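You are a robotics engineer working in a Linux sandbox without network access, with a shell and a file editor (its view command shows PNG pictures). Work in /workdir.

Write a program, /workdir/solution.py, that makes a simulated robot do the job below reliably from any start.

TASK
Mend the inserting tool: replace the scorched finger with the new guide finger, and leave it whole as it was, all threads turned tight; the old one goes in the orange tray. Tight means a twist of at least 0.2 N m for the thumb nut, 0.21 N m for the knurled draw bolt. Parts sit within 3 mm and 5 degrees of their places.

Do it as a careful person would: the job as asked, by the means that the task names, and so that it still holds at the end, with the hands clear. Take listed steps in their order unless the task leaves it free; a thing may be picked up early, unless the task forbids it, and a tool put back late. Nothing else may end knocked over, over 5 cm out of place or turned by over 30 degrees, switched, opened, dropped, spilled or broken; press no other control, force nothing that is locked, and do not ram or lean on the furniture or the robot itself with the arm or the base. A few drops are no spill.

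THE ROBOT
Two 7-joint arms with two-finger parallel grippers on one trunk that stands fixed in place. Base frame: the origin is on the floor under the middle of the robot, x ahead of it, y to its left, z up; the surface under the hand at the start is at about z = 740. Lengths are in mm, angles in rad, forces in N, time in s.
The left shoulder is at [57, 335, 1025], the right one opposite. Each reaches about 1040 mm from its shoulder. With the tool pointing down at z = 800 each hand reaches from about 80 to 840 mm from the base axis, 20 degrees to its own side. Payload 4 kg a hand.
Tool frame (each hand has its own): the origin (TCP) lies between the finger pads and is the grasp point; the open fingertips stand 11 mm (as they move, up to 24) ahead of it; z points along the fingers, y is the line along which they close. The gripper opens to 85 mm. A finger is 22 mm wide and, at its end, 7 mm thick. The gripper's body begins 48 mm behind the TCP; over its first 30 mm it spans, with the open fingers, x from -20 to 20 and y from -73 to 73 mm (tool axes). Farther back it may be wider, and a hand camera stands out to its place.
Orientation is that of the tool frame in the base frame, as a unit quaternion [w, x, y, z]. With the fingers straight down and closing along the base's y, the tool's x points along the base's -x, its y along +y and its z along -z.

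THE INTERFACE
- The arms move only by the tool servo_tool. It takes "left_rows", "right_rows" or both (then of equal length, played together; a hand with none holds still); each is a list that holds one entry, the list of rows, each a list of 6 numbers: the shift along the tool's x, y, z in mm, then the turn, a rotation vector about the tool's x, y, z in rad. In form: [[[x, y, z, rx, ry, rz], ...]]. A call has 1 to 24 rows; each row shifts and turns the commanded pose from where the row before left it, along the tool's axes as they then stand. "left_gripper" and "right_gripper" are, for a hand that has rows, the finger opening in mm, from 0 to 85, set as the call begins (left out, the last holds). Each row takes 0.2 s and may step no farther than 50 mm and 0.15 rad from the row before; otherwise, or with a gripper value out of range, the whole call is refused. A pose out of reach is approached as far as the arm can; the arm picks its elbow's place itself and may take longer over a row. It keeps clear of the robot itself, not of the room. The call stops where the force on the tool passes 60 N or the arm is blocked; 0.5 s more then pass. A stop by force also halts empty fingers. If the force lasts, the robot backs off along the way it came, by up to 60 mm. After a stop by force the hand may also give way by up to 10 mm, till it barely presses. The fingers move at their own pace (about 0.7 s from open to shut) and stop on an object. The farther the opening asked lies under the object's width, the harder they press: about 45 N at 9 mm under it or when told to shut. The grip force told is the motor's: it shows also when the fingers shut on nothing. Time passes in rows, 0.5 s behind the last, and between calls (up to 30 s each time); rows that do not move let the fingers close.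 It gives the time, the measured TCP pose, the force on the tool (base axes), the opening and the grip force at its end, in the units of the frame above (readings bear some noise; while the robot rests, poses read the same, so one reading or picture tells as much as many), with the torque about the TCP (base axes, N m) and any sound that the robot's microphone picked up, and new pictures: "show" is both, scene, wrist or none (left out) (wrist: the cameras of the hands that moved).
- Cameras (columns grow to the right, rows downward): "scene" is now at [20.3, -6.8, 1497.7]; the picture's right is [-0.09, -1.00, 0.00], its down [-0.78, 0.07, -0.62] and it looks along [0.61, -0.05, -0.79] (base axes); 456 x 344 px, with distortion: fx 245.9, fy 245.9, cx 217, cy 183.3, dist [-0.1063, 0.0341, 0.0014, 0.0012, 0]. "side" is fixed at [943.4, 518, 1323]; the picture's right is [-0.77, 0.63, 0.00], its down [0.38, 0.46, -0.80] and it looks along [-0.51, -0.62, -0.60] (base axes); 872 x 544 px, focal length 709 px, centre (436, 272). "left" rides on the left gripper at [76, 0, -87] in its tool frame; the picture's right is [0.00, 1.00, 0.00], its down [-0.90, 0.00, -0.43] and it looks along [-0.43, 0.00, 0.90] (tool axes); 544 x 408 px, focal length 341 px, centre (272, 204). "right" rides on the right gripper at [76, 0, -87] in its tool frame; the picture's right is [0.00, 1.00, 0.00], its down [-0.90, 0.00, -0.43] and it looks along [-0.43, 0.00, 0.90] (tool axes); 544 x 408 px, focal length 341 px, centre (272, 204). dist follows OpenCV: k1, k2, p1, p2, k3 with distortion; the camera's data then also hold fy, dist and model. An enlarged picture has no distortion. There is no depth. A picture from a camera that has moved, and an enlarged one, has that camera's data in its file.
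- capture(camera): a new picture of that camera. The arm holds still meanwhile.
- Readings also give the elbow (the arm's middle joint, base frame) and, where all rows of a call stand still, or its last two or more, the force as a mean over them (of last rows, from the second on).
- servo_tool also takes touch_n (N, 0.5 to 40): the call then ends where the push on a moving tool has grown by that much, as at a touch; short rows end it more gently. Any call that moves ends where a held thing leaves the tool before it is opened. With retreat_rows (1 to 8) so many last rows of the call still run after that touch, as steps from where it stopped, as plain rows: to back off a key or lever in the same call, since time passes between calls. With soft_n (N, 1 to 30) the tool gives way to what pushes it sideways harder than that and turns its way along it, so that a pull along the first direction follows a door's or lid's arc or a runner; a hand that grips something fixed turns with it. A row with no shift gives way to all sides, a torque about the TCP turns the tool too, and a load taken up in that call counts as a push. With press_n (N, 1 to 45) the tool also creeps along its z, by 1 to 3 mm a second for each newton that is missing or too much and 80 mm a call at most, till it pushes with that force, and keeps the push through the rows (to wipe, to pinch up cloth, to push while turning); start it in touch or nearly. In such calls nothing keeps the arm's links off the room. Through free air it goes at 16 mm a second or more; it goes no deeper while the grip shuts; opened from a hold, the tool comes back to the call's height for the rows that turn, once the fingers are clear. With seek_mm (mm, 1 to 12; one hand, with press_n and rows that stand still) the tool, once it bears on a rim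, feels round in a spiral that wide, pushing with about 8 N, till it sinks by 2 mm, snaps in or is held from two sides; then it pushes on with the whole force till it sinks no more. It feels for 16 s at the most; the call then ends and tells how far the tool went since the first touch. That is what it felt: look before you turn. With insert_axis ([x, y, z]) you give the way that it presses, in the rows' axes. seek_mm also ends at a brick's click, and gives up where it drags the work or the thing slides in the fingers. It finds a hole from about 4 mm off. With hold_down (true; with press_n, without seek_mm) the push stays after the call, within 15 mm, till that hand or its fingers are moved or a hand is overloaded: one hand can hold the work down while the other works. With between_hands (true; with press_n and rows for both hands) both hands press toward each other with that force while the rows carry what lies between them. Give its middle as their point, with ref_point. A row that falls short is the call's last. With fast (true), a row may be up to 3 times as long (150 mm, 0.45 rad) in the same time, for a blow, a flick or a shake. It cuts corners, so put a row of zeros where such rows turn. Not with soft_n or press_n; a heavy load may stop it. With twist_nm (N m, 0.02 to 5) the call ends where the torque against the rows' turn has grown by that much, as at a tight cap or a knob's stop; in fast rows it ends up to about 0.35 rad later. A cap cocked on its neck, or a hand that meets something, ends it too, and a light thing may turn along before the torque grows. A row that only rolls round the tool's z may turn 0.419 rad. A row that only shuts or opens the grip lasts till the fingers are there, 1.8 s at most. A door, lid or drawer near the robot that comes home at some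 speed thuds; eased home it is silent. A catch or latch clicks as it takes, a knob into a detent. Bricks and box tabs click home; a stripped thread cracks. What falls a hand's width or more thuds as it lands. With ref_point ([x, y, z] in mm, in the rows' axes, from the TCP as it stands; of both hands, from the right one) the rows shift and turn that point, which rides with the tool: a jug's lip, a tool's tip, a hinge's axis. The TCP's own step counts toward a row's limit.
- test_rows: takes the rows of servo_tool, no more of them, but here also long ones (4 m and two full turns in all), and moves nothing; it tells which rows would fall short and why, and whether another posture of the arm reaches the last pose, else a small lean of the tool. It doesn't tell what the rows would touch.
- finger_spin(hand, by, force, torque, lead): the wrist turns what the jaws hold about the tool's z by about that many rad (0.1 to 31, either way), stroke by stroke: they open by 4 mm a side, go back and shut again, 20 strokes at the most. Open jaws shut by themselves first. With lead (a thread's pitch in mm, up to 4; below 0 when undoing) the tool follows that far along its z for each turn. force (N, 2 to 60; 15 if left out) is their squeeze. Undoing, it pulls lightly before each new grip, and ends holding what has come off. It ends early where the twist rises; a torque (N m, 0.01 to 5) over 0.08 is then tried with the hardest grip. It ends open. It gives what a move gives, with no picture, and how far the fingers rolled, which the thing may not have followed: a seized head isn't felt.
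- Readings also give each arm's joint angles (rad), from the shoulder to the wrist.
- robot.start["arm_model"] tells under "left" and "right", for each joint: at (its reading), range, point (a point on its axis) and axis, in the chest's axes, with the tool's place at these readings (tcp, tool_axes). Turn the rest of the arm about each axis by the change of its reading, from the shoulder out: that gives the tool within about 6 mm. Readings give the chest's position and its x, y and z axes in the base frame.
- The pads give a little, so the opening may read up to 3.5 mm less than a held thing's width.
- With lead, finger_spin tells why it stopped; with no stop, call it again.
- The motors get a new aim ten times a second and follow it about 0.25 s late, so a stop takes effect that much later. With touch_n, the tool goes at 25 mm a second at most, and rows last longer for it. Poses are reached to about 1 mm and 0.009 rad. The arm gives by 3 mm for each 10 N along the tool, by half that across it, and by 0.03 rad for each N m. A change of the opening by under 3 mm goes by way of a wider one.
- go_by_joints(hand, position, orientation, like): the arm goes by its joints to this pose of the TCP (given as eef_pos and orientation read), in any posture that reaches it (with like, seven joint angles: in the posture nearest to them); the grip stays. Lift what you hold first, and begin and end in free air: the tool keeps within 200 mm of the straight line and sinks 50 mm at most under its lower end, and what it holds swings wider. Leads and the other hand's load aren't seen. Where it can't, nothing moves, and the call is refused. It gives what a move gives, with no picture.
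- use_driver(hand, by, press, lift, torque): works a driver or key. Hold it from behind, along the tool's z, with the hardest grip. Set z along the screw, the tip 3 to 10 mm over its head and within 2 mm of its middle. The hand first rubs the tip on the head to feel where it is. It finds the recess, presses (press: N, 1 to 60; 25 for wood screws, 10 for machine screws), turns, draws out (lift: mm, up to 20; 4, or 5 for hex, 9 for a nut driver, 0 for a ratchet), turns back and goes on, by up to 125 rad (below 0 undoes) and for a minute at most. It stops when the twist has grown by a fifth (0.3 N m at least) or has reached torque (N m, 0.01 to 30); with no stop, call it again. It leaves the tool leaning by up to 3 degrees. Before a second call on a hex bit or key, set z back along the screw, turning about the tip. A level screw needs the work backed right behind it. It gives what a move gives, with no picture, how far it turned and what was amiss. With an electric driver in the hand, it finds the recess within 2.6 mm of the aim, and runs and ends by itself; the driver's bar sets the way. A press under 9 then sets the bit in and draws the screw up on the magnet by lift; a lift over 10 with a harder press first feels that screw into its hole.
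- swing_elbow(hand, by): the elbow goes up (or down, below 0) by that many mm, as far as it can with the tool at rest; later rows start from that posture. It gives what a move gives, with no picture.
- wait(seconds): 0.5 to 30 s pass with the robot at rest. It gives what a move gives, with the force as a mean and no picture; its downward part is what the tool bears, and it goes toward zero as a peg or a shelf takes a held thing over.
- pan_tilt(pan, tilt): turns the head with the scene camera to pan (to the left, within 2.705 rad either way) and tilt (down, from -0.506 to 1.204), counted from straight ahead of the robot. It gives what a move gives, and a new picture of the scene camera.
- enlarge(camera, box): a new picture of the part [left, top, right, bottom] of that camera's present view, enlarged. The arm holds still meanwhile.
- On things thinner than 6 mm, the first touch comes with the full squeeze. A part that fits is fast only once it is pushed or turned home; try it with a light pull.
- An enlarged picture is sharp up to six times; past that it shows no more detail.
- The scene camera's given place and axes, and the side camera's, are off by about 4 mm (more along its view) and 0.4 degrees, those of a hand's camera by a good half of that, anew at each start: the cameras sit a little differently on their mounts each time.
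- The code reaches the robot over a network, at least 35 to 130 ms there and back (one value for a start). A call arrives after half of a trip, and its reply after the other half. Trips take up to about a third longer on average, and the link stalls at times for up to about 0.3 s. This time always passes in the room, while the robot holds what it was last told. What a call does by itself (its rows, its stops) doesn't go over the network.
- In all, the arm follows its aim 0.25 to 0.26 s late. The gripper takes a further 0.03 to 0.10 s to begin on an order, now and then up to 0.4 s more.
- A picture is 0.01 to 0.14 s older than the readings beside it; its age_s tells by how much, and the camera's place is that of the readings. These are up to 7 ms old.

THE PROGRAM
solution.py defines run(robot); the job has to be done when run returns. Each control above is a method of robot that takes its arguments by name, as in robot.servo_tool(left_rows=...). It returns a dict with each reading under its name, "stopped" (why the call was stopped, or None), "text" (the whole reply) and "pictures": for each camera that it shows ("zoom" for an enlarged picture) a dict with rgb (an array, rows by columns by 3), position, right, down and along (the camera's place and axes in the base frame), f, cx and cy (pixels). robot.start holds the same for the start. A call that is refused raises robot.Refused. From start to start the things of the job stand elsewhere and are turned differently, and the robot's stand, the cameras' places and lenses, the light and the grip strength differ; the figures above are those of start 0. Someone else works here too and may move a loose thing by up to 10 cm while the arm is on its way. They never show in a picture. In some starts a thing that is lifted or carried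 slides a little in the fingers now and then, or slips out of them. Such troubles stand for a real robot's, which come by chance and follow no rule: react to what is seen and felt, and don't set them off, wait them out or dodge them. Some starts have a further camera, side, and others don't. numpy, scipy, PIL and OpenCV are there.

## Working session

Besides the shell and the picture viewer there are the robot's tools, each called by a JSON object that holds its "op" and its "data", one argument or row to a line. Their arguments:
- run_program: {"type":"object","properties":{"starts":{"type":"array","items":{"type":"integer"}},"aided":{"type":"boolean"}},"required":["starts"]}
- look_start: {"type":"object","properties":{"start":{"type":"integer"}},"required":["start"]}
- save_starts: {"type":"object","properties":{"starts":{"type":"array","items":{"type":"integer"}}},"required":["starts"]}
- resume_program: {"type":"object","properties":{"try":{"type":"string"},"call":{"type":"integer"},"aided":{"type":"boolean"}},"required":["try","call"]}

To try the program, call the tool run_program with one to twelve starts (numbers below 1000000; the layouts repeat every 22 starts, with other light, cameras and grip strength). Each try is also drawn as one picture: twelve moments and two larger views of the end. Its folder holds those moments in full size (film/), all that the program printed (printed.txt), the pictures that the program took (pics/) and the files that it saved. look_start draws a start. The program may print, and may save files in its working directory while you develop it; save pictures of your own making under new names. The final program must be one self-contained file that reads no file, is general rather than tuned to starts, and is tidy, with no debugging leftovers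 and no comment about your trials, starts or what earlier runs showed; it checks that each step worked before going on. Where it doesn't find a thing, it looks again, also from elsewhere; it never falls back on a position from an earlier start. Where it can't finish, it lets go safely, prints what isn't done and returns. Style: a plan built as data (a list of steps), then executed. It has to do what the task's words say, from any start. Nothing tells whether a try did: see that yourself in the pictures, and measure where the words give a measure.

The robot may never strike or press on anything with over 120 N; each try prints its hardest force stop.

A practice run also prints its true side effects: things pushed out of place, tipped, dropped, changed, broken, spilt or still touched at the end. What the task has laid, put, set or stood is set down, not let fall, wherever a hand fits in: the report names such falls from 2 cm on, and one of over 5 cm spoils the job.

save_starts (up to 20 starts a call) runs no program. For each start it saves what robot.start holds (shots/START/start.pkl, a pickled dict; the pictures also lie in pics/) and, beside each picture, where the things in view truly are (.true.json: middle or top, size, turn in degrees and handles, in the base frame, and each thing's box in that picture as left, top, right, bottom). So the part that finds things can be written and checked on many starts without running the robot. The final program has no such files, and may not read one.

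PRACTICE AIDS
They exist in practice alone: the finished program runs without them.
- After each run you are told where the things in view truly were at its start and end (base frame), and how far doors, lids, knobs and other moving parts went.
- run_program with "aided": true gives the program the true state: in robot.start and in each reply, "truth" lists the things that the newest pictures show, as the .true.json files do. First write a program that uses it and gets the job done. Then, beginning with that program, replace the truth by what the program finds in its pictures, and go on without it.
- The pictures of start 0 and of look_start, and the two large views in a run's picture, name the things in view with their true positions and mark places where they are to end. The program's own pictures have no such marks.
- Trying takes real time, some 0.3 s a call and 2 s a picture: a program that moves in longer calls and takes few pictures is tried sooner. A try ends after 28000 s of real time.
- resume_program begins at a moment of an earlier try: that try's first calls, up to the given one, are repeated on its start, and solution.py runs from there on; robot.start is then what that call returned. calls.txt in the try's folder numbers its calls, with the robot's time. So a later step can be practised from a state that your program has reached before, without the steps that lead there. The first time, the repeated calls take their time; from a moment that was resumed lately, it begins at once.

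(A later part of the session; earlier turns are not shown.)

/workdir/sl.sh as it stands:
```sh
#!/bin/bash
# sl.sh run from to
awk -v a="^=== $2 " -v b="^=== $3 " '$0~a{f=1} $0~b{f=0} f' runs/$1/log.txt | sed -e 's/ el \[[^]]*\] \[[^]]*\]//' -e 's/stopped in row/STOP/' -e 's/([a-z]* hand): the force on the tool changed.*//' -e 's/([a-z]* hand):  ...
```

```bash
cd /workdir && ./sl.sh 069_start104 14 17 200 | awk '/#37[2-9]/{f=1} f' | grep -v 'sighting' | head -75 | cut -c1-200; ./sl.sh 069_start104 14 15 200 | grep -E '^> (height|lower)' | head -24 | cut -c1-110
```

```text
  #372 [707.1] l rows=11: [467.4  73.8 870.9] lean [-12.  -45.5] y76 F [-0.4 -0.7 -0.5] T 0.01 op 6.8 45 j7 -0.6
  #373 capture left None
> load new finger TRUE-belief [-3.6 -9.2 -9. ] at [457.0, 39.0, 834.0] yaw -105.0 (belief -104) tilt 51 (belief 55)
> lower TRUE-belief [-3.6 -9.2 -9. ] at [457.0, 39.0, 834.0] yaw -105.0 (belief -104) tilt 51 (belief 55)
  #374 [711.2] l rows=17 touch=7: [469.7  72.4 799.8] lean [-11.7 -45.3] y76 F [0.  1.1 3.1] T 0.02 op 6.8 45 j7 -0.5
  #375 [714.0] l rows=11 touch=7: [468.6  72.3 776.3] lean [-11.8 -45.3] y76 F [1.  0.5 2.2] T 0.05 op 6.8 45 j7 -0.4
> height -14.9
  #376 [715.0] l rows=1 gripp=17.0: [468.5  72.3 776.2] lean [-12.2 -45.2] y75 F [0.3 0.2 0.4] T -0.01 op 16.6 0 j7 -0.4
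  #377 [716.1] l rows=3: [468.   71.3 812. ] lean [-12.  -45.2] y76 F [-0.1 -0.9 -0.7] T -0.02 op 16.6 0 j7 -0.5
> released new finger TRUE-belief [ -3.9 -14.9 -19. ] at [458.0, 32.0, 744.0] yaw 76.0 (belief -104) tilt 93 (belief 55)
  #378 [721.7] l rows=24 gripp=85.0: [482.8  81.9 904.9] lean [ -9.5 -18.4] y-104 F [-1.1  0.8 -0.5] T 0.0 op 85.1 0 j7 1.5
  #379 [722.9] l rows=3 gripp=85.0: [484.9  84.5 913.7] lean [ -9.  -15.9] y-120 F [0.6 0.6 0.4] T -0.01 op 85.1 0 j7 1.7
  #380 capture left None
> study new finger [457.8  31.4 742.2] tilt 90
  #381 [726.4] l rows=4 gripp=85.0: [467.   44.3 866.5] lean [-0.1 -0.1] y-120 F [-0.8  0.8 -0.9] T 0.03 op 85.1 0 j7 1.3
  #382 capture left None
  #383 [731.2] l rows=20 gripp=85.0: [443.9  26.4 868.4] lean [-0.1 -0.2] y20 F [ 0.   0.  -0.5] T 0.01 op 85.1 0 j7 -0.8
  #384 capture left None
> from_two_sides 0.66 [448.   -3.8 745.4] tilt 93 
> located new finger table [448.   -3.8 745.4] TRUE-belief [ 0.6 -1.7  0.8] at [458.0, 32.0, 744.0] yaw 76.0 (belief -104) tilt 93 (belief 93) 14s
> choose new finger table->tool left barred () gripyaw 0 tilt 55 off [-24.2   0.   50.9] to [705.   87.4 757.2] yaw -75 tilt 0 posture [276.9   0.6  -1. ] [160.2   0.8   2.1] 0.3s gaps 0.6 4.2
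  #385 [734.8] l rows=7 gripp=85.0: [442.4  38.7 868.8] lean [ 0. -0.] y-20 F [ 0.4  0.1 -0.4] T 0.02 op 85.1 0 j7 -0.2
  #386 capture left None
> located new finger table [447.9  -4.5 745.4] TRUE-belief [ 0.7 -1.   0.8] at [458.0, 32.0, 744.0] yaw 76.0 (belief -104) tilt 93 (belief 93) 2s
> choose new finger table->tool left barred () gripyaw 0 tilt 55 off [-24.2   0.   50.9] to [705.   87.4 757.2] yaw -75 tilt 0 posture [277.5   0.6  -1. ] [160.2   0.8   2.1] 0.3s gaps 0.6 4.2
  #387 capture side None
> take new finger table TRUE-belief [ 0.7 -1.   0.8] at [458.0, 32.0, 744.0] yaw 76.0 (belief -104) tilt 93 (belief 93)
  #388 [739.0] l rows=15 gripp=17.0: [461.1  47.3 802.3] lean [ -8.6 -34.4] y76 F [0.  0.2 0.4] T -0.03 op 16.7 0 j7 -0.7
  #389 [740.0] l rows=2: [460.7  46.  802.4] lean [ -8.5 -34.4] y76 F [-0.5 -0.6  0.6] T 0.03 op 16.7 0 j7 -0.7
  #390 [742.2] l rows=8 touch=5: [460.2  46.3 766.1] lean [ -8.6 -34.3] y76 F [-0.2  0.2  0. ] T 0.0 op 16.7 0 j7 -0.6
  #391 [743.3] l rows=1 gripp=0.0: [460.   46.4 766.2] lean [ -8.6 -34.3] y76 F [-0.2  0.1  0.3] T 0.01 op 6.8 45 j7 -0.6
  #392 [744.7] l rows=4 touch=8: [459.7  44.3 782.1] lean [ -8.6 -34.3] y76 F [ 0.7  0.2 -0.3] T -0.03 op 6.8 44 j7 -0.7
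> taken new finger TRUE-belief [-0.4 -1.1  0.9] at [456.0, 30.0, 760.0] yaw 76.0 (belief -105) tilt 93 (belief 93)
> choose new finger hand->tool left barred () gripyaw 0 tilt 55 off [-23.7  -0.   51.1] to [705.   87.4 757.2] yaw -75 tilt 0 posture [278.    0.6  -1. ] [160.2   0.8   2.1] 0.0s gaps 16.1 3.8
  #393 [747.3] l rows=5: [458.8  46.7 905.5] lean [ -8.5 -34.3] y76 F [1.3 0.5 0.3] T -0.01 op 6.8 44 j7 -0.9
  #394 [752.5] l rows=23: [700.3 109.1 890.8] lean [ 12.3 -45.3] y-75 F [0.  0.9 0. ] T 0.0 op 6.8 45 j7 1.9
  #395 [753.8] l rows=4 touch=5: [698.6 109.5 876.6] lean [ 12.3 -45.3] y-75 F [-0.8 -0.7  0. ] T 0.04 op 6.8 44 j7 1.9
  #396 [754.8] l rows=2: [698.9 110.7 877.6] lean [ 12.3 -45.4] y-75 F [ 0.7 -0.8 -0.1] T -0.02 op 6.8 44 j7 1.9
> lower TRUE-belief [-0.1  1.2 -1.3] at [705.0, 89.0, 864.0] yaw 105.0 (belief -75) tilt 0 (belief 0)
  #397 [758.4] l rows=15 touch=4: [698.8 108.7 815.2] lean [ 12.4 -45.5] y-75 F [ 2.3 -0.7  0.9] T 0.02 op 6.8 44 j7 2.0
  #398 [760.1] l rows=7 touch=4: [698.5 108.8 810.8] lean [ 12.7 -45.5] y-75 F [0.4 0.8 0.6] T -0.02 op 6.8 45 j7 2.1 STOP 6 
> height 2.5
  #399 [763.5] l rows=14 press=10: [700.3 105.  810.8] lean [ 12.1 -45.5] y-75 F [-0.8  4.6  8.6] T 0.03 op 6.8 44 j7 2.0
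  #400 [765.3] l rows=1 gripp=17.0: [700.  105.2 810.8] lean [ 12.2 -45.5] y-75 F [0.3 0.1 0.4] T 0.01 op 16.8 0 j7 2.0
  #401 [766.4] l rows=3: [700.1 102.9 840.3] lean [ 12.2 -45.5] y-75 F [-0.1 -0.1  0.7] T 0.02 op 16.8 0 j7 2.0
> released new finger TRUE-belief [-0.  -1.4  1.1] at [705.0, 86.0, 797.0] yaw 105.0 (belief -75) tilt 0 (belief 0)
=== 15 check_stands ['new finger'] call 401 t=766.4
> choose new finger tool->tool left barred () gripyaw 90 tilt 0 off [ 0.   0.  76.5] to [705.   87.4 757.2] yaw 105 tilt 0 posture [36.   1.4 -0.7] [36.   1.4  2.4] 0.0s gaps 2.4 2.4
  #402 [767.5] l rows=1: [699.6 102.  870.9] lean [ 12.  -45.4] y-75 F [ 0.3  0.9 -0.1] T -0.03 op 16.8 0 j7 1.9
  #403 [771.3] l rows=16 gripp=14.0: [704.   86.2 866.2] lean [-0.1 -0. ] y15 F [-0.3  0.1  0.5] T 0.07 op 13.9 0 j7 -0.5
  #404 [772.3] l rows=2: [705.1  87.1 866.3] lean [-0.1 -0. ] y15 F [ 0.6 -0.2  0.5] T -0.06 op 13.9 0 j7 -0.5
  #405 [774.2] l rows=7 touch=5: [705.5  87.2 831.8] lean [-0.2 -0. ] y15 F [-0.9  0.8 -0.1] T -0.04 op 13.9 0 j7 -0.5
  #406 [775.4] l rows=1 gripp=0.0: [705.5  87.  831.7] lean [-0.2 -0.1] y15 F [-0.  -0.2 -0. ] T -0.01 op 4.7 42 j7 -0.5
  #407 [776.4] l rows=1 gripp=14.0: [705.7  87.2 831.8] lean [-0.   0.2] y15 F [ 0.2 -0.3 -0. ] T -0.01 op 13.9 0 j7 -0.5
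  #408 [777.6] l rows=3: [706.2  87.1 867.5] lean [-0.   0.2] y15 F [-0.2 -0.2 -0.2] T 0.04 op 13.9 0 j7 -0.5
> released new finger TRUE-belief [-0.  -0.4  1.1] at [705.0, 87.0, 797.0] yaw 105.0 (belief -75) tilt 0 (belief 0)
=== 16 bring ['clamp ring', 'tool'] call 408 t=777.6
> choose clamp ring table->tool left barred () gripyaw 180 tilt 5 off [-1.4  0.  22.2] to [710.2  68.1 776.7] yaw 45 tilt 0 posture [11.9  1.4  1.6] [40.   1.3  1.8] 0.1s gaps 0.5 9.4
  #409 [779.6] l rows=6 gripp=85.0: [754.3 246.9 940.7] lean [ 9.2 -1. ] y20 F [0.1 1.3 0.7] T -0.03 op 85.1 0 j7 -0.3
  #410 capture left None
> located clamp ring table [779.7 246.6 738.7] TRUE-belief [ 0.3 -0.6  1.3] at [780.0, 246.0, 746.0] yaw -103.0 (belief 77) tilt 0 (belief 0) 2s
> choose clamp ring table->tool left barred () gripyaw 180 tilt 0 off [ 0.   0.  22.3] to [710.2  68.1 776.7] yaw 45 tilt 0 posture [9.3 1.5 1.6] [29.3  1.4  1.9] 0.1s gaps 1.6 10.3
  #411 capture side None
> take clamp ring table TRUE-belief [ 0.3 -0.6  1.3] at [780.0, 246.0, 746.0] yaw -103.0 (belief 77) tilt 0 (belief 0)
  #412 [784.0] l rows=17 gripp=74.0: [779.  247.  795.1] lean [-0.1 -0.1] y-103 F [ 0.5 -0.4 -0.2] T -0.02 op 74.2 0 j7 1.7
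  #413 [784.9] l rows=2: [779.7 247.  794.9] lean [-0.1 -0.1] y-102 F [ 0.2  0.3 -0.9] T 0.03 op 74.2 0 j7 1.7
  #414 [786.9] l rows=7 touch=5: [780.3 245.8 761.7] lean [-0.  -0.2] y-103 F [0.  0.  1.1] T 0.03 op 74.2 0 j7 1.7
  #415 [787.9] l rows=2: [779.6 247.4 761.4] lean [-0.1 -0.1] y-102 F [-0.3  0.4 -0.1] T -0.02 op 74.2 0 j7 1.7
  #416 [788.9] l rows=2: [779.9 247.4 759.8] lean [-0.1 -0.1] y-102 F [-0.4 -0.4 -0.1] T 0.02 op 74.2 0 j7 1.7
  #417 [790.5] l rows=1 gripp=0.0: [779.6 247.4 760.3] lean [-0.1 -0.1] y-103 F [ 0.1 -0.   0.3] T 0.03 op 58.7 44 j7 1.7
  #418 [791.9] l rows=4 touch=8: [780.5 247.7 776. ] lean [-0.  -0.2] y-103 F [ 0.3  0.8 -1.6] T 0.01 op 58.7 44 j7 1.7
> taken clamp ring TRUE-belief [-0.3 -1.   1.6] at [780.0, 246.0, 762.0] yaw -103.0 (belief 77) tilt 0 (belief 0)
> choose clamp ring hand->tool left barred () gripyaw 180 tilt 0 off [ 0.7 -0.  21.6] to [710.2  68.1 776.7] yaw 45 tilt 0 posture [7.6 1.5 1.6] [28.9  1.4  1.9] 0.0s gaps 4.5 9.6
  #419 [793.9] l rows=5: [780.4 245.5 880. ] lean [ 2.5 -0.4] y-103 F [-0.4  0.3 -1.9] T 0.01 op 58.7 44 j7 1.7
  #420 [796.4] l rows=10: [710.   68.5 876.7] lean [0.2 0.3] y-135 F [ 0.7  0.8 -1.8] T -0.02 op 58.7 44 j7 2.0
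> lower TRUE-belief [ -0.    0.1 -14.5] at [705.0, 87.0, 850.0] yaw 105.0 (belief 105) tilt 0 (belief 0)
> height 15.8
> lower TRUE-belief [  0.2   0.7 -14.1] at [705.0, 87.0, 800.0] yaw 105.0 (belief 105) tilt 0 (belief 0)
> height 15.8
> lower TRUE-belief [  1.1  -0.1 -14.4] at [705.0, 88.0, 800.0] yaw 105.0 (belief 105) tilt 2 (belief 0)
> height 15.9
> lower TRUE-belief [  0.6  -0.6 -14. ] at [704.0, 86.0, 801.0] yaw 105.0 (belief 105) tilt 2 (belief 1)
> height 15.7
> lower TRUE-belief [  0.2   1.  -14.1] at [705.0, 86.0, 800.0] yaw 105.0 (belief 105) tilt 2 (belief 0)
> height 15.5
> lower TRUE-belief [  0.5   0.8 -14.5] at [706.0, 86.0, 800.0] yaw 105.0 (belief 105) tilt 1 (belief 1)
> height 15.2
> lower TRUE-belief [ -0.8   0.5 -13.8] at [706.0, 86.0, 801.0] yaw 105.0 (belief 105) tilt 1 (belief 0)
> height 15.1
> lower TRUE-belief [  1.1  -0.8 -14.2] at [704.0, 87.0, 799.0] yaw 105.0 (belief 105) tilt 3 (belief 0)
> height 15.3
> lower TRUE-belief [  2.1  -0.4 -14.3] at [704.0, 86.0, 801.0] yaw 105.0 (belief 105) tilt 3 (belief 1)
> height 15.0
> lower TRUE-belief [  0.6   1.8 -13.9] at [704.0, 85.0, 800.0] yaw 105.0 (belief 105) tilt 3 (belief 1)
> height 15.3
> lower TRUE-belief [  0.    1.8 -13.9] at [706.0, 86.0, 801.0] yaw 105.0 (belief 105) tilt 2 (belief 1)
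> height 15.3
> lower TRUE-belief [ -0.4   0.9 -14. ] at [706.0, 86.0, 800.0] yaw 105.0 (belief 105) tilt 1 (belief 0)
> height 15.3
```

```bash
cd /workdir && ls && wc -l src/*.py && awk 'length>120' src/[a-z]_*.py | head && cat mk.py
```

```text
bl.sh
bm.py
e1.py
e10.py
e11.py
e12.py
e13.py
e14.py
e15.py
e16.py
e17.py
e18.py
e19.py
e2.py
e20.py
e21.py
e22.py
e23.py
e24.py
e3.py
e4.py
e5.py
e6.py
e7.py
e8.py
e9.py
ed.py
explib.py
g1.py
g2.py
g3.py
g4.py
g5.py
g6.py
h1.py
h2.py
h3.py
last.sh
ld.py
ld2.py
ld3.py
ld4.py
mk.py
mk.sh
mock.py
mockall.sh
mockout
mont.py
p1.py
pc.py
pics
runs
sc.py
sf.py
shots
sj.py
sk.py
sl.sh
slides.py
sol_037.py
sol_050.py
sol_052.py
sol_061.py
solution.py
src
src_029
src_032
src_034
src_037
src_050
src_052
src_061
src_old
ss.py
ss1.py
ss2.py
start0
steps.py
summ.py
summ2.py
sv.py
sw.py
t1.py
t10.py
t11.py
t12.py
t13.py
t14.py
t15.py
t16.py
t17.py
t18.py
t2.py
t3.py
t4.py
t5.py
t6.py
t7.py
t8.py
t9.py
v
vlib.py
vw.py
  116 src/a_geom.py
  239 src/b_parts.py
  324 src/c_see.py
  177 src/d_arm.py
  115 src/dev.py
   99 src/e_bench.py
  825 src/f_job.py
   38 src/g_plan.py
 1933 total
"""mk.py [final] [resume=RUN:STEP] [stop=STEP] [extra.py]"""
import sys,pickle,glob
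o=dict(a.split('=') for a in sys.argv[1:] if '=' in a)
s=''.join(open(f).read() for f in sorted(glob.glob('/workdir/src/[a-z]_*.py')))
if 'final' not in sys.argv:
    d=open('/workdir/src/dev.py').read();st=None
    if 'resume' in o:
        r,k=o['resume'].split(':');x=pickle.load(open(f'/workdir/runs/{r}/states.pkl','rb'))[int(k)];st=pickle.dumps(x);print('resume try',f'runs/{r}','call',x[1])
    s+=d.replace('MODELBYTES',repr(pickle.dumps(pickle.load(open('/workdir/shots/0/start.pkl','rb'))['arm_model']))).replace('STATEBYTES',repr(st)).replace('STOPSTEP',o.get('stop','None'))
    s+=''.join(open(a).read() for a in sys.argv[1:] if a.endswith('.py'))
open('/workdir/solution.py','w').write(s);compile(s,'solution.py','exec')
```

```bash
cd /workdir && cat src/f_job.py
```

```text
# ---------------------------------------------------------------- the worker

@dataclass
class Goal:
    """A pose in which a part may be left."""
    cost: float
    place: str
    p: np.ndarray
    Q: np.ndarray


@dataclass
class Move:
    """A way to bring a part to a goal."""
    arm: Arm
    grip: Grip
    goal: Goal


SEATED = ("tool", "holder")
FEELING_ROUND = [r * heading(a + r) for r, count in ((0, 1), (1.6, 6), (3.2, 10)) for a in around(count)]


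class Worker:
    """The skills that the plan is made of. One arm works at a time while the other waits aside."""

    HOVER = 35          # the hand stops this far over a grip before it goes in
    SLIDE = 10          # how far a carried part may have slid down between the fingers
    STROKE = 4.6        # how far the wrist turns a thread in one go
    ENOUGH = 0.31       # a twist (N m) that is safely over what counts as tight
    TRIES = 12          # how often a part is picked up or offered to its place before giving up

    def __init__(self, robot):
        self.robot = robot
        self.arms = [Arm(robot, side) for side in ("left", "right")]
        self.arm = self.bench = self.body = None
        self.turns = {}

    # ------------------------------------------------------------ moving about

    def travel(self, p, R, opening=None):
        """Go to a pose; where a joint comes to its end on the way, begin again from a plain posture."""
        arm = self.arm
        if self.cross(p, R, opening):
            return
        if arm.stopped == "out of reach":
            high = at(arm.p + 0.25 * (arm.shoulder - arm.p), 1070)
            arm.move(at(arm.p, 950), arm.eased(at(arm.p, 950), arm.R))
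            arm.move(high, arm.eased(high, arm.R))
            if arm.p[2] > 1040:
                arm.unwind()
                if self.cross(p, R, opening):
                    return
        raise Trouble(f"the {arm.side} hand did not get to {np.round(p)}: {arm.stopped}")

    def cross(self, p, R, opening):
        """Go to a pose, no higher than it takes to clear everything on the way. Returns whether it arrived."""
        arm, points = self.arm, self.bench.obstacles() if self.bench else np.zeros((0, 3))
        boxes = np.r_[hand_boxes(arm.opening), hand_boxes(opening or arm.opening)]
        speed = 120 if arm.held else 220
        p0, R0 = arm.aim_p, arm.aim_R

        def gap(p, R):
            sags = (0, self.SLIDE) if arm.held else ()
            load = [clearance(arm.held.kind.boxes, *arm.hold.part(p - sag * UP, R), points) for sag in sags]
            return min([clearance(boxes, p, R, points)] + load)

        routes = []
        for z in np.arange(min(p0[2], p[2]), 1080, 15).tolist() or [0]:
            start, end = at(p0, max(p0[2], z)), at(p, max(p[2], z))
            across = arm.path(start, R0, end, R, speed)
            least = min(gap(*pose) for pose in [(start, R0)] + across[:-1])
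            routes.append((min(least, 8) - 0.02 * z, start, end, across))
            if least >= 8:
                break
        _, start, end, across = max(routes, key=lambda route: route[0])
        if start[2] > p0[2] + 1:
            arm.go(start, arm.eased(start, R0, 6), speed=speed)
        poses = across + (arm.path(end, R, p, R, speed) if end[2] > p[2] else [])
        poses = [(q, arm.eased(q, S, 6)) for q, S in poses[:-1]] + [(p, R)] * 2
        rows, last = [], (arm.aim_p, arm.aim_R)
        for pose in poses:
            rows, last = rows + arm.path(*last, *pose, 240), pose
        return not arm.servo(rows, opening) or norm(arm.p - p) < 3 and norm(turn_of(arm.R.T @ R)) < 0.03

    def park(self, arm):
        self.arm = arm
        self.travel(np.array([250, 560 * arm.outward, 1100]), hand_axes(0.87 * arm.outward), 85)
        self.arm = None

    def use(self, arm):
        if arm is not self.arm:
            if self.arm:
                self.park(self.arm)
            self.arm = arm
            arm.unwind()
        if arm.mount is None and self.body:
            self.calibrate([self.look_at(self.body.p, 330, wide=True)])

    # ------------------------------------------------------------ looking

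    def look_at(self, target, distance, wide=False, roll=None):
        """A picture from the hand camera. For a wide one the hand leans so that it looks straight down."""
        arm, points = self.arm, self.bench.obstacles()
        boxes, options = hand_boxes(85) + [0, 0, 0, 0, 0, 0, 10], []
        for yaw, farther in itertools.product(around(18), (0, 60, 130)):
            sight = np.array([76, 0, -87]) + (distance + farther) * unit([-0.33 if wide else -0.27, 0, 0.95])
            R = hand_axes(yaw, -0.33 * wide)
            for _ in range(3):
                R = arm.eased(target - R @ sight, R, 18)
            p = target - R @ sight
            wanted = abs(arm.posture(p, R)[2] - (arm.roll if roll is None else roll))
            lean = np.arccos(-R[2, 2]) * (not wide)
            options.append((arm.strain(p, R) + crowding(boxes, p, R, points) + 2 * lean + farther / 8
                            + wanted * (0.15 if roll is None else 3), p, R))
        self.travel(*min(options, key=lambda option: option[0])[1:], None if arm.held else 85)
        return arm.look()

    def fit_tool(self, views, height_doubt):
        """The tool's pose and the hand camera's true seat, fitted to views all round the tool."""
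        body = self.body
        shape = tool_with([name for name, thing in self.bench.things.items()
                           if name in ASSEMBLY and thing.place == "tool"]).shape

        def pose_of(values):
            for view in views:
                view.remount(values[4:])
            return body.p + values[:3], about_z(values[3]) @ body.Q

        values, support = fit_edges(views, shape, pose_of, [5, 5, height_doubt, 0.05, 2, 2, 3, 0.005, 0.005, 0.005],
                                    reaches=(10, 8, 6, 4, 2.5, 2, 2))
        if support < 0.55:
            raise Trouble("the tool does not look as it should")
        return (*pose_of(values), values[4:])

    def feel_height(self):
        """Touch the bolt's head with shut fingers. Returns how much higher it is than it seemed."""
        arm, bolt = self.arm, self.bench.things["draw bolt"]
        _, R = self.thread_pose(bolt, 0)
        p = bolt.p + UP * (BOLT.points[:, 2].max() + np.abs(R[2, :2]) @ [11, 7]) - R[:, 2] * pad_reach(0)
        self.travel(p + 20 * UP, arm.eased(p + 20 * UP, R, 6), 0)
        height = self.lower(p + 3 * UP, R, 3, beyond=14) + 3
        touched = arm.stopped
        self.back_off()
        if not touched:
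            raise Trouble("the draw bolt cannot be felt where it was seen")
        return height

    def calibrate(self, views):
        """Calibrate the hand camera on the tool. Pictures from above leave its height in doubt, so that is felt."""
        arm, first = self.arm, all(arm.mount is None for arm in self.arms)
        views = views + [self.look_at(self.body.p + 25 * UP, 255, roll=roll) for roll in (0, -2.1, 2.1)]
        if first:
            self.place_tool(*self.fit_tool(views, 2)[:2])
            self.place_tool(self.body.p + UP * self.feel_height(), self.body.Q)
        p, Q, arm.mount = self.fit_tool(views, 0.1)
        samples = [(view, view.pixel(np.r_[disc(100, 0), disc(115, 0)] + p)) for view in views]
        arm.table = np.median(np.concatenate([view.sample(view.rgb, spots[None])[0, view.shows(spots)]
                                              for view, spots in samples]), 0)
        if first:
            self.place_tool(p, Q)
        else:
            arm.shift = self.body.p - p
            arm.p, arm.aim_p = arm.p + arm.shift, arm.aim_p + arm.shift
        for view in views:
            view.table, view.maps = arm.table, {}
            view.remount(arm.mount, arm.shift)
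            self.bench.note(view)

    def confirm_tool(self, tool, p, Q):
        """Look with the nearer hand where the head has seen the tool. Returns whether it is there."""
        self.bench = Bench(p)
        self.place_tool(p, Q)
        self.arm = min(self.arms, key=lambda arm: norm(flat(p - arm.shoulder)))
        self.arm.unwind()
        view = self.look_at(p, 380, wide=True)
        for score, p, Q in view.search(tool, tool.attitudes(), TABLE, view.hidden * 0)[:1]:
            support, p, Q = fit_pose([view], tool, p, Q, (5, 5, 2))
            if score * support > 0.25:
                self.place_tool(p, Q)
                self.bench.note(view)
                self.calibrate([view])
                return True
        self.park(self.arm)
        return False

    def place_tool(self, p, Q):
        self.body = Thing("tool's body", BODY, p, Q)
        self.bench.add(self.body)
        for name, (kind, offset, angle) in ASSEMBLY.items():
            seat = p + Q @ offset, Q @ about_z(angle)
            self.bench.add(Thing(name, kind, *seat, seat, "tool"))

    def sightings(self, view, kind):
        """Where a wide view seems to show a thing of this kind: how sure that is, and the pose."""
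        on_table = self.bench.table_test()

        def likely(spot):
            return norm(spot - self.body.p) < 450 if kind in (TRAY, HOLDER) else on_table(spot)

        attitudes = [Q for rest in kind.rests for Q in kind.attitudes(rest)]
        places = view.search(kind, attitudes, self.body.p[2], self.bench.taken(view), likely)
        if kind.grips:      # on the flange a part may not show by its colour
            poses = [(kind.resting(self.body.p + 70 * heading(a), Q), Q) for a in around(12) for Q in attitudes]
            _, p, Q = by_outline([view], self.bench.pieces(), kind, poses, 22, [FLANGE])[0]
            places.insert(0, (0.5, p, Q))
        found = best_first(sighting(view, kind, *place) for place in places[:5])
        return [one for one in found if one[0] > (0.22 if kind in (TRAY, HOLDER) else 0.14)]

    def look_closely(self, thing, roll=None):
        breadth, _, height = np.ptp(thing.kind.points, axis=0)
        return self.look_at(thing.middle, 190 + 0.7 * breadth + 0.3 * height, roll=roll)

    def locate(self, thing):
        """Look closely at a loose thing; where it is not as it was left, search round about."""
        if thing.place == "table":
            view = self.look_closely(thing)
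            match = view.match_near(thing.kind, thing.p, thing.Q, self.bench.taken(view, thing))
            sureness, p, Q = sighting(view, thing.kind, *match)
            if sureness > 0.24:
                thing.p, thing.Q = p, Q
                return
            print(f"the {thing.name} is not as it was left; looking for it")
        thing.place, studied = "lost", []
        for i, view in enumerate(self.views_round(at(thing.middle, TABLE))):
            guesses = [replace(thing, p=p, Q=Q, place="table") for _, p, Q in self.sightings(view, thing.kind)]
            fresh = [guess for guess in guesses if all(norm(guess.middle - seen) > 12 for _, seen, _, _ in studied)]
            for guess in [None] + fresh[:2]:
                studied = best_first(studied + ([self.study(guess)] if guess else []))
                if studied and studied[0][0] > max(0.54 - 0.04 * i, 0.38):
                    return self.note_found(thing, *studied[0][2:])
        raise Trouble(f"the {thing.name} is nowhere to be seen")

    def views_round(self, spot):
        """Wide views, first of the spot and then of the table farther and farther from it."""
        rings = [r * heading(a + bearing(-spot)) for r, count in ((130, 3), (280, 6)) for a in around(count)]
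        searches = [(spot, 280, None), (spot, 380, 1.5), (spot, 280, -1.5), *((spot + v, 380, None) for v in rings)]
        for target, distance, roll in searches:
            if self.bench.table_test()(target) and norm(flat(target - self.arm.shoulder)) < 900:
                view = self.look_at(target, distance, wide=True, roll=roll)
                self.bench.note(view)
                yield view

    def study(self, guess):
        """Look at a sighted thing from two sides: how sure it is there, where it was sighted, and its pose."""
        roll = np.copysign(1.2, self.arm.roll)
        views = [self.look_closely(guess, roll), self.look_closely(guess, -roll)]
        spot = at(guess.middle, self.body.p[2])
        sureness, p, Q = from_two_sides(views, self.bench.pieces(), guess.kind, spot, self.bench.floor_heights(spot))
        return sureness, guess.middle, p, Q

    def note_found(self, thing, p, Q):
        kind, tray = thing.kind, self.bench.things["tray"]
        turned_over = kind.fold and not lying(Q) and Q[:, 0] @ thing.Q[:, 0] < 0
        thing.p, thing.Q, thing.place = p, Q @ about_z(np.pi * bool(turned_over)), "table"
        if thing is not tray and np.all(np.abs(tray.Q.T @ (thing.middle - tray.p)) < [60, 50, 22]):
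            thing.place = "tray"
        elif np.linalg.norm((kind.points @ Q.T + p - self.body.p)[:, :2], axis=1).min() < 92:
            thing.place = "flange"

    # ------------------------------------------------------------ planning a move

    def choose(self, thing, place):
        """The easiest move to the place or, if there is none, to a pose from which the part can be taken further."""
        stages = [lambda part, rest=rest: self.table_goals(part, rest) for rest in thing.kind.rests]
        if thing.kind in (FINGER, SCORCHED):
            stages.append(self.toppling_goals)
        if thing.kind is FINGER:
            stages.insert(0, lambda part: self.holder_goals())
        if place != "table":
            stages.insert(0, lambda part: self.seat_goals(part) if place == "tool" else self.tray_goals())
        dead_ends = []
        for k, stage in enumerate(stages):
            goals = stage(thing)
            while move := self.easiest(thing, goals):
                left = replace(thing, p=move.goal.p, Q=move.goal.Q, place=move.goal.place)
                if (k == 0 or place == "table" or left.place == "lost"
                        or any(self.easiest(left, nearer(left)) for nearer in stages[:k])):
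                    return move
                dead_ends.append(move)
                axis = 2 if lying(left.Q) else 0
                goals = [goal for goal in goals if norm(goal.Q[:, axis] - left.Q[:, axis]) > 0.1]
        if not dead_ends:
            raise Trouble(f"neither hand can move the {thing.name}")
        return dead_ends[0]

    def easiest(self, thing, goals):
        points, best, bound = self.bench.obstacles(thing), None, 40
        goals = sorted(goals, key=lambda goal: goal.cost)

        def effort(arm, grip, pose):
            hand, R = grip.hand(pose.p, pose.Q)
            if R[2, 2] > -0.3 or abs(R[2, 1]) > 0.45:
                return np.inf
            rise = max(thing.kind.rise * (pose.place in SEATED), self.HOVER)
            return arm.strain(hand, R) + 0.5 * arm.strain(hand + UP * rise, R) + 100 * R[2, 1] ** 2

        def tightness(grip, pose):
            return crowding(hand_boxes(grip.opening), *grip.hand(pose.p, pose.Q), points)

        if thing.place == "hand":
< truncated lines 302-501 >
... at the held part; if it has moved between the fingers, note how it sits now."""
        arm, thing = self.arm, self.arm.held
        view, kind = arm.look(at_load=True), thing.kind
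        starts = [(thing.p - sunk * UP, turn(tilt * arm.R[:, 1] + spin * UP) @ thing.Q)
                  for sunk in (0, 4) for tilt in (0, -0.12, 0.12) for spin in (0, -0.07, 0.07)]
        support, p, Q = best_first(fit_pose([view], kind, *start, (3, 3, 3), (0.06,) * 3) for start in starts)[0]
        if support < 0.3 or max(map(norm, kind.points @ (Q - thing.Q).T + p - thing.p)) < 3:
            return False
        thing.p, thing.Q = p, Q
        arm.hold = replace(arm.hold, offset=Q.T @ (arm.p - p), axes=Q.T @ arm.R)
        return True

    def lower_bolt(self, p, R, limit):
        """Slide the bolt down its bore to just over the thread. Returns how far over p the hand stopped.

        The bolt can swivel between the pads and pass beside the bore, so it is tried halfway down."""
        arm, entered = self.arm, p[2] + 58
        if arm.aim_p[2] > entered:
            arm.move(p + 30 * UP, R, speed=22, touch_n=limit)
            if arm.aim_p[2] > entered:
                return arm.aim_p[2] - p[2]
            if not self.resists_sideways(at(p, arm.aim_p[2] + 14), R):
                return -np.inf
        arm.move(p + 5 * UP, R, speed=15, touch_n=limit)
        return arm.aim_p[2] - p[2]

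    def resists_sideways(self, p, R):
        """Whether, with the hand at this pose, the held part is guided and cannot be moved sideways."""
        self.arm.move(p, R, speed=20, rest=1)
        guided = self.arm.move(p + 14 * R[:, 1], R, speed=6, touch_n=4)
        self.arm.move(p, R, speed=15, rest=1)
        return guided

    def press_home(self):
        """Push the held part down while it circles a little."""
        p, R = self.arm.aim_p, self.arm.aim_R
        self.arm.servo([(p + 0.9 * heading(a), R) for a in around(12, 4 * np.pi)] + [(p, R)] * 2, press_n=10)
        self.arm.resync()

    def deliver(self, thing, place):
        if place == "tray":
            self.locate(self.bench.things["tray"])
        goal = self.choose(thing, place).goal
        if goal.place in SEATED:
            self.insert(goal)
        else:
            self.put_down(goal)

    def seats(self, thing):
        """The seats that a part can drop into."""
        p, Q = thing.seat
        return [Goal(0, "tool", p + UP * thing.kind.thread, Q)] + self.holder_goals()[:thing.kind is FINGER]

    def recover(self, thing):
        """After a slip: a part that fell right over a seat is felt for there, any other is looked for."""
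        self.arm.fingers(self.arm.hold.opening)
        self.back_off()
        for seat in self.seats(thing):
            if norm(flat(thing.p - seat.p)) < 10 and not lying(thing.Q):
                thing.p, thing.Q, thing.place = seat.p, seat.Q, seat.place

    def find_again(self, thing, seats):
        """Look for a lost part; one that is nowhere to be seen is felt for in the next of the seats."""
        try:
            self.locate(thing)
        except Trouble:
            if not seats:
                raise
            seat = seats.pop(0)
            thing.p, thing.Q, thing.place = seat.p, seat.Q, seat.place

    # ------------------------------------------------------------ threads

    def thread_pose(self, thing, roll):
        """The hand's pose for turning a nut or the bolt; it keeps one height all along the thread."""
        arm, grip = self.arm, thing.kind.grips[0]
        pinch = thing.seat[0] + UP * (thing.kind.points[:, 2].max() - 4)
        ahead = pad_reach(grip.width) - (4 if thing.kind is NUT else 7)
        R = arm.eased(pinch + UP * ahead, hand_axes(bearing(pinch - arm.shoulder)), 11)
        p = pinch - R[:, 2] * ahead
        return p, arm.rolled(p, R, roll)

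    def regrip(self, thing, sense, squeeze=0.0):
        """Take hold of a nut or the bolt with the wrist wound back for a stroke; sense 1 screws on, -1 off."""
        arm, grip = self.arm, thing.kind.grips[0]
        p, R = self.thread_pose(thing, -sense * self.STROKE / 2)
        if norm(arm.p - p) > 8:
            self.travel(p + UP * self.HOVER, arm.eased(p + UP * self.HOVER, R, 8), grip.opening)
            arrived = self.descend(p, R)
        else:
            arm.fingers(grip.opening)
            arm.servo(arm.rolling(arm.roll_to(R, -sense), arm.aim_p) + [(p, R)] * 2)
            arrived = True
        if not arrived or not self.closes_on(grip, p, R, squeeze, 0.9):
            self.give_way(thing, grip)

    def follows_pull(self):
        """Whether the gripped part rises with a light pull."""
        arm = self.arm
        p, before = arm.aim_p, arm.p[2]
        arm.move(p + 5 * UP, speed=12, touch_n=6)
        return arm.p[2] > before + 2.5 and arm.force[2] > -4

    def starts_thread(self):
        """Give the held nut its first turn, so that it is fast before it is let go."""
        arm = self.arm
        turned = arm.roll_by(self.STROKE, sink=1.2, twist_nm=0.12)
        if not arm.stopped and not self.follows_pull():
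            return True
        arm.roll_by(-turned)
        return False

    def end_turning(self, thing):
        self.arm.fingers(thing.kind.grips[0].opening)
        self.back_off()

    def tighten(self, thing):
        """Turn on in small steps, with the hardest grip. Returns False if the thread still runs freely."""
        arm, twists = self.arm, []
        for _ in range(3):
            self.regrip(thing, 1)
            for _ in range(22):
                arm.roll_by(0.07)
                twists.append(arm.twist)
                if sorted(twists)[-2:][0] >= self.ENOUGH:
                    return True
                if len(twists) >= 12 and max(twists) < 0.11:
                    return False
        if np.mean(sorted(twists)[-6:]) < 0.26:
            raise Trouble(f"the {thing.name} takes no more than {max(twists):.2f} N m")
        return True

    def run_down(self, thing):
        """Screw a part on until it is tight. Returns False if its thread does not take it all the way down."""
        arm, needed = self.arm, self.turns[thing.name]
        turned = self.STROKE if thing.kind is NUT else 0.0
        while turned < needed + 25:
            self.regrip(thing, 1, thing.kind.grips[0].width - 4.5)
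            before, turned = turned, turned + arm.roll_by(self.STROKE, sink=0.9, twist_nm=0.12)
            if (arm.stopped or turned > needed + self.STROKE) and self.tighten(thing):
                return turned > needed - 2.5 * self.STROKE
            if before < 2 * self.STROKE - 1 <= turned and self.follows_pull():
                self.lower(arm.aim_p - 5 * UP, arm.aim_R, 3)
                return False
        return False

    # ------------------------------------------------------------ the steps of the plan

    def find_tool(self):
        for arm in self.arms:
            self.park(arm)
        tool = tool_with(ASSEMBLY)
        for pan in (None, 0.0, 0.8, -0.8, 1.5, -1.5):
            reply = self.robot.capture(camera="scene") if pan is None else self.robot.pan_tilt(pan=pan, tilt=0.9)
            view = View(reply["pictures"]["scene"])
            for score, p, Q in view.search(tool, tool.attitudes()[::2], TABLE, view.hidden)[:2]:
                if score > 0.3 and self.confirm_tool(tool, p, Q):
                    return
        raise Trouble("the tool is nowhere to be seen")

    def survey(self):
        """Map the table on both sides of the tool and find the tray and the spare finger's holder."""
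        bench, body = self.bench, self.body
        wanted = {"tray": TRAY, "holder": HOLDER}
        for i, angle in enumerate(np.radians((0, 180, 45, -45, 135, -135, 90, -90))):
            view = self.look_at(body.p + (230 if i < 2 else 320) * body.Q @ heading(angle), 400, wide=True)
            for name, kind in wanted.items():
                found = name not in bench.things and self.sightings(view, kind)
                if found:
                    bench.add(Thing(name, kind, *found[0][1:]))
            bench.note(view)
            if i and wanted.keys() <= bench.things.keys():
                holder = bench.things["holder"]
                if holder.Q[:, 0] @ (holder.p - body.p) < 0:
                    holder.Q = holder.Q @ about_z(np.pi)
                return bench.add(Thing("new finger", FINGER, holder.p + 4 * UP, holder.Q, place="holder"))
        raise Trouble("the " + " and the ".join(wanted.keys() - bench.things.keys()) + " cannot be seen")

    def unscrew(self, name):
        """Undo a thread. A nut stays in the hand; the bolt is left loose, to be drawn out with another grip."""
        thing, turned = self.bench.things[name], 0.0
        self.use(min(self.arms, key=lambda arm: norm(flat(thing.p - arm.shoulder)) + 60 * (arm is not self.arm)))
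        arm, known = self.arm, self.turns.get(name, 0.0)
        while turned < 75 and thing.place == "tool":
            try:
                self.regrip(thing, -1)
            except Missed as miss:
                print(miss)
                continue
            turned -= arm.roll_by(-self.STROKE, sink=-0.3)
            before, self.turns[name] = arm.p, known or turned
            if turned > 2 * self.STROKE - 1 and self.follows_pull():
                thing.p = thing.seat[0] + UP * thing.kind.thread
                if thing.kind is NUT:
                    thing.p = thing.p + arm.p - before
                    return arm.hold_on(thing, NUT.grips[0])
                arm.move(before + 0.5 * UP, speed=10, touch_n=3)
                return self.end_turning(thing)
        if thing.place == "tool" or not turned:
            raise Trouble(f"the {name} does not come off its thread")

    def bring(self, name, place):
        """Move a part to the table, the tray or its seat in the tool, finding it again whenever it gets away."""
        thing = self.bench.things[name]
        thing.shunned, seats = (), self.seats(thing)
        for _ in range(self.TRIES):
            try:
                if thing.place == "lost":
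                    self.find_again(thing, seats)
                if thing.place == place != "tool":
                    return
                if thing.place != "hand":
                    self.pick(thing, place)
                self.deliver(thing, place)
                if thing.place == place:
                    return
            except Missed as miss:
                print(f"{miss}; trying again")
            except Slipped as slip:
                print(f"{slip}; trying again")
                self.recover(thing)
        raise Trouble(f"the {name} could not be brought to the {place}")

    def find_scorched(self):
        """Tell the scorched finger from the sound ones by its colour."""
        fingers = [self.bench.things[name] for name in SLOTS]
        rust, area = np.zeros(len(fingers)), np.ones(len(fingers))
        for i, roll in enumerate((0, 1.8, -1.8, 0.9, -0.9)):
            view = self.look_at(self.body.p + 60 * UP, 200, roll=roll)
            labels = np.zeros_like(view.hidden)
            for k in sorted(range(len(fingers)), key=lambda k: -norm(fingers[k].middle - view.origin)):
                blade = Piece(block(4, 6, 35, 70)).moved(fingers[k].p, fingers[k].Q)
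                labels[view.mask([blade]) > view.hidden] = k + 1
            rust += [view.likeness("rust")[labels == k + 1].sum() for k in range(len(fingers))]
            area += [(labels == k + 1).sum() for k in range(len(fingers))]
            second, first = np.sort(rust / area)[-2:]
            if i and first > 0.25 and first > 2 * second:
                old = fingers[int(np.argmax(rust / area))]
                self.bench.things["scorched finger"] = self.bench.things.pop(old.name)
                self.bench.things["new finger"].seat = old.seat
                old.name, old.kind = "scorched finger", SCORCHED
                return
        raise Trouble("no finger looks scorched")

    def screw_on(self, name):
        thing = self.bench.things[name]
        for _ in range(3):
            try:
                tight = self.run_down(thing)
                self.end_turning(thing)
                if tight:
                    thing.p = thing.seat[0]
                    return
            except Missed as miss:
                print(miss)
            print(f"the {name} does not run down its thread; setting it on anew")
            self.bring(name, "tool")
        raise Trouble(f"the {name} does not run down its thread")

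    def check_tight(self, name):
        """Tightening one nut can ease the other."""
        thing = self.bench.things[name]
        if not self.tighten(thing):
            self.run_down(thing)
        self.end_turning(thing)

    def check_place(self, name, place):
        """See that a part lies where it was let go; if it lies elsewhere, bring it again."""
        thing = self.bench.things[name]
        for _ in range(3):
            thing.place = "lost"
            try:
                self.locate(thing)
            except Trouble as doubt:
                return print(f"{doubt}; it was let go in the {place}")
            if thing.place == place:
                return
            self.bring(name, place)
        raise Trouble(f"the {name} does not stay in the {place}")

    def check_stands(self, name):
        """Feel that a part stands in its seat; if it does not, bring it again."""
        thing = self.bench.things[name]
        for _ in range(3):
            move = self.choose(thing, "tool")
            self.use(move.arm)
            try:
                self.grasp(thing, move.grip)
                return self.let_go("tool")
            except Missed as miss:
                print(f"{miss} in its seat")
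                self.bring(name, "tool")
        raise Trouble(f"the {name} does not stay in its seat")

    def inspect(self):
        roll = np.copysign(1.2, self.arm.roll)
        views = [self.look_at(self.body.p + 25 * UP, 255, roll=side) for side in (roll, -roll)]
        support, _, _ = fit_pose(views, tool_with(ASSEMBLY), self.body.p, self.body.Q, (1, 1, 1), (1e-3, 1e-3, 0.01))
        if support < 0.5:
            raise Trouble("the tool does not look whole")

    def withdraw(self):
        if self.arm:
            self.park(self.arm)

    def stand_down(self):
        """Leave off safely: set down what the hand holds, open it and take it away."""
        def unload():
            if self.arm.held:
                self.bring(self.arm.held.name, "table")

        def open_up():
            if self.arm.held:
                self.arm.move(at(self.arm.aim_p, TABLE), speed=20, touch_n=3)
            self.arm.held = None
            self.arm.fingers(min(self.arm.opening + 12, 85))
            self.back_off()

        for step in (unload, open_up, self.withdraw) if self.arm else ():
            try:
                step()
            except Exception as trouble:
                print(f"While leaving off: {trouble}.")
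```

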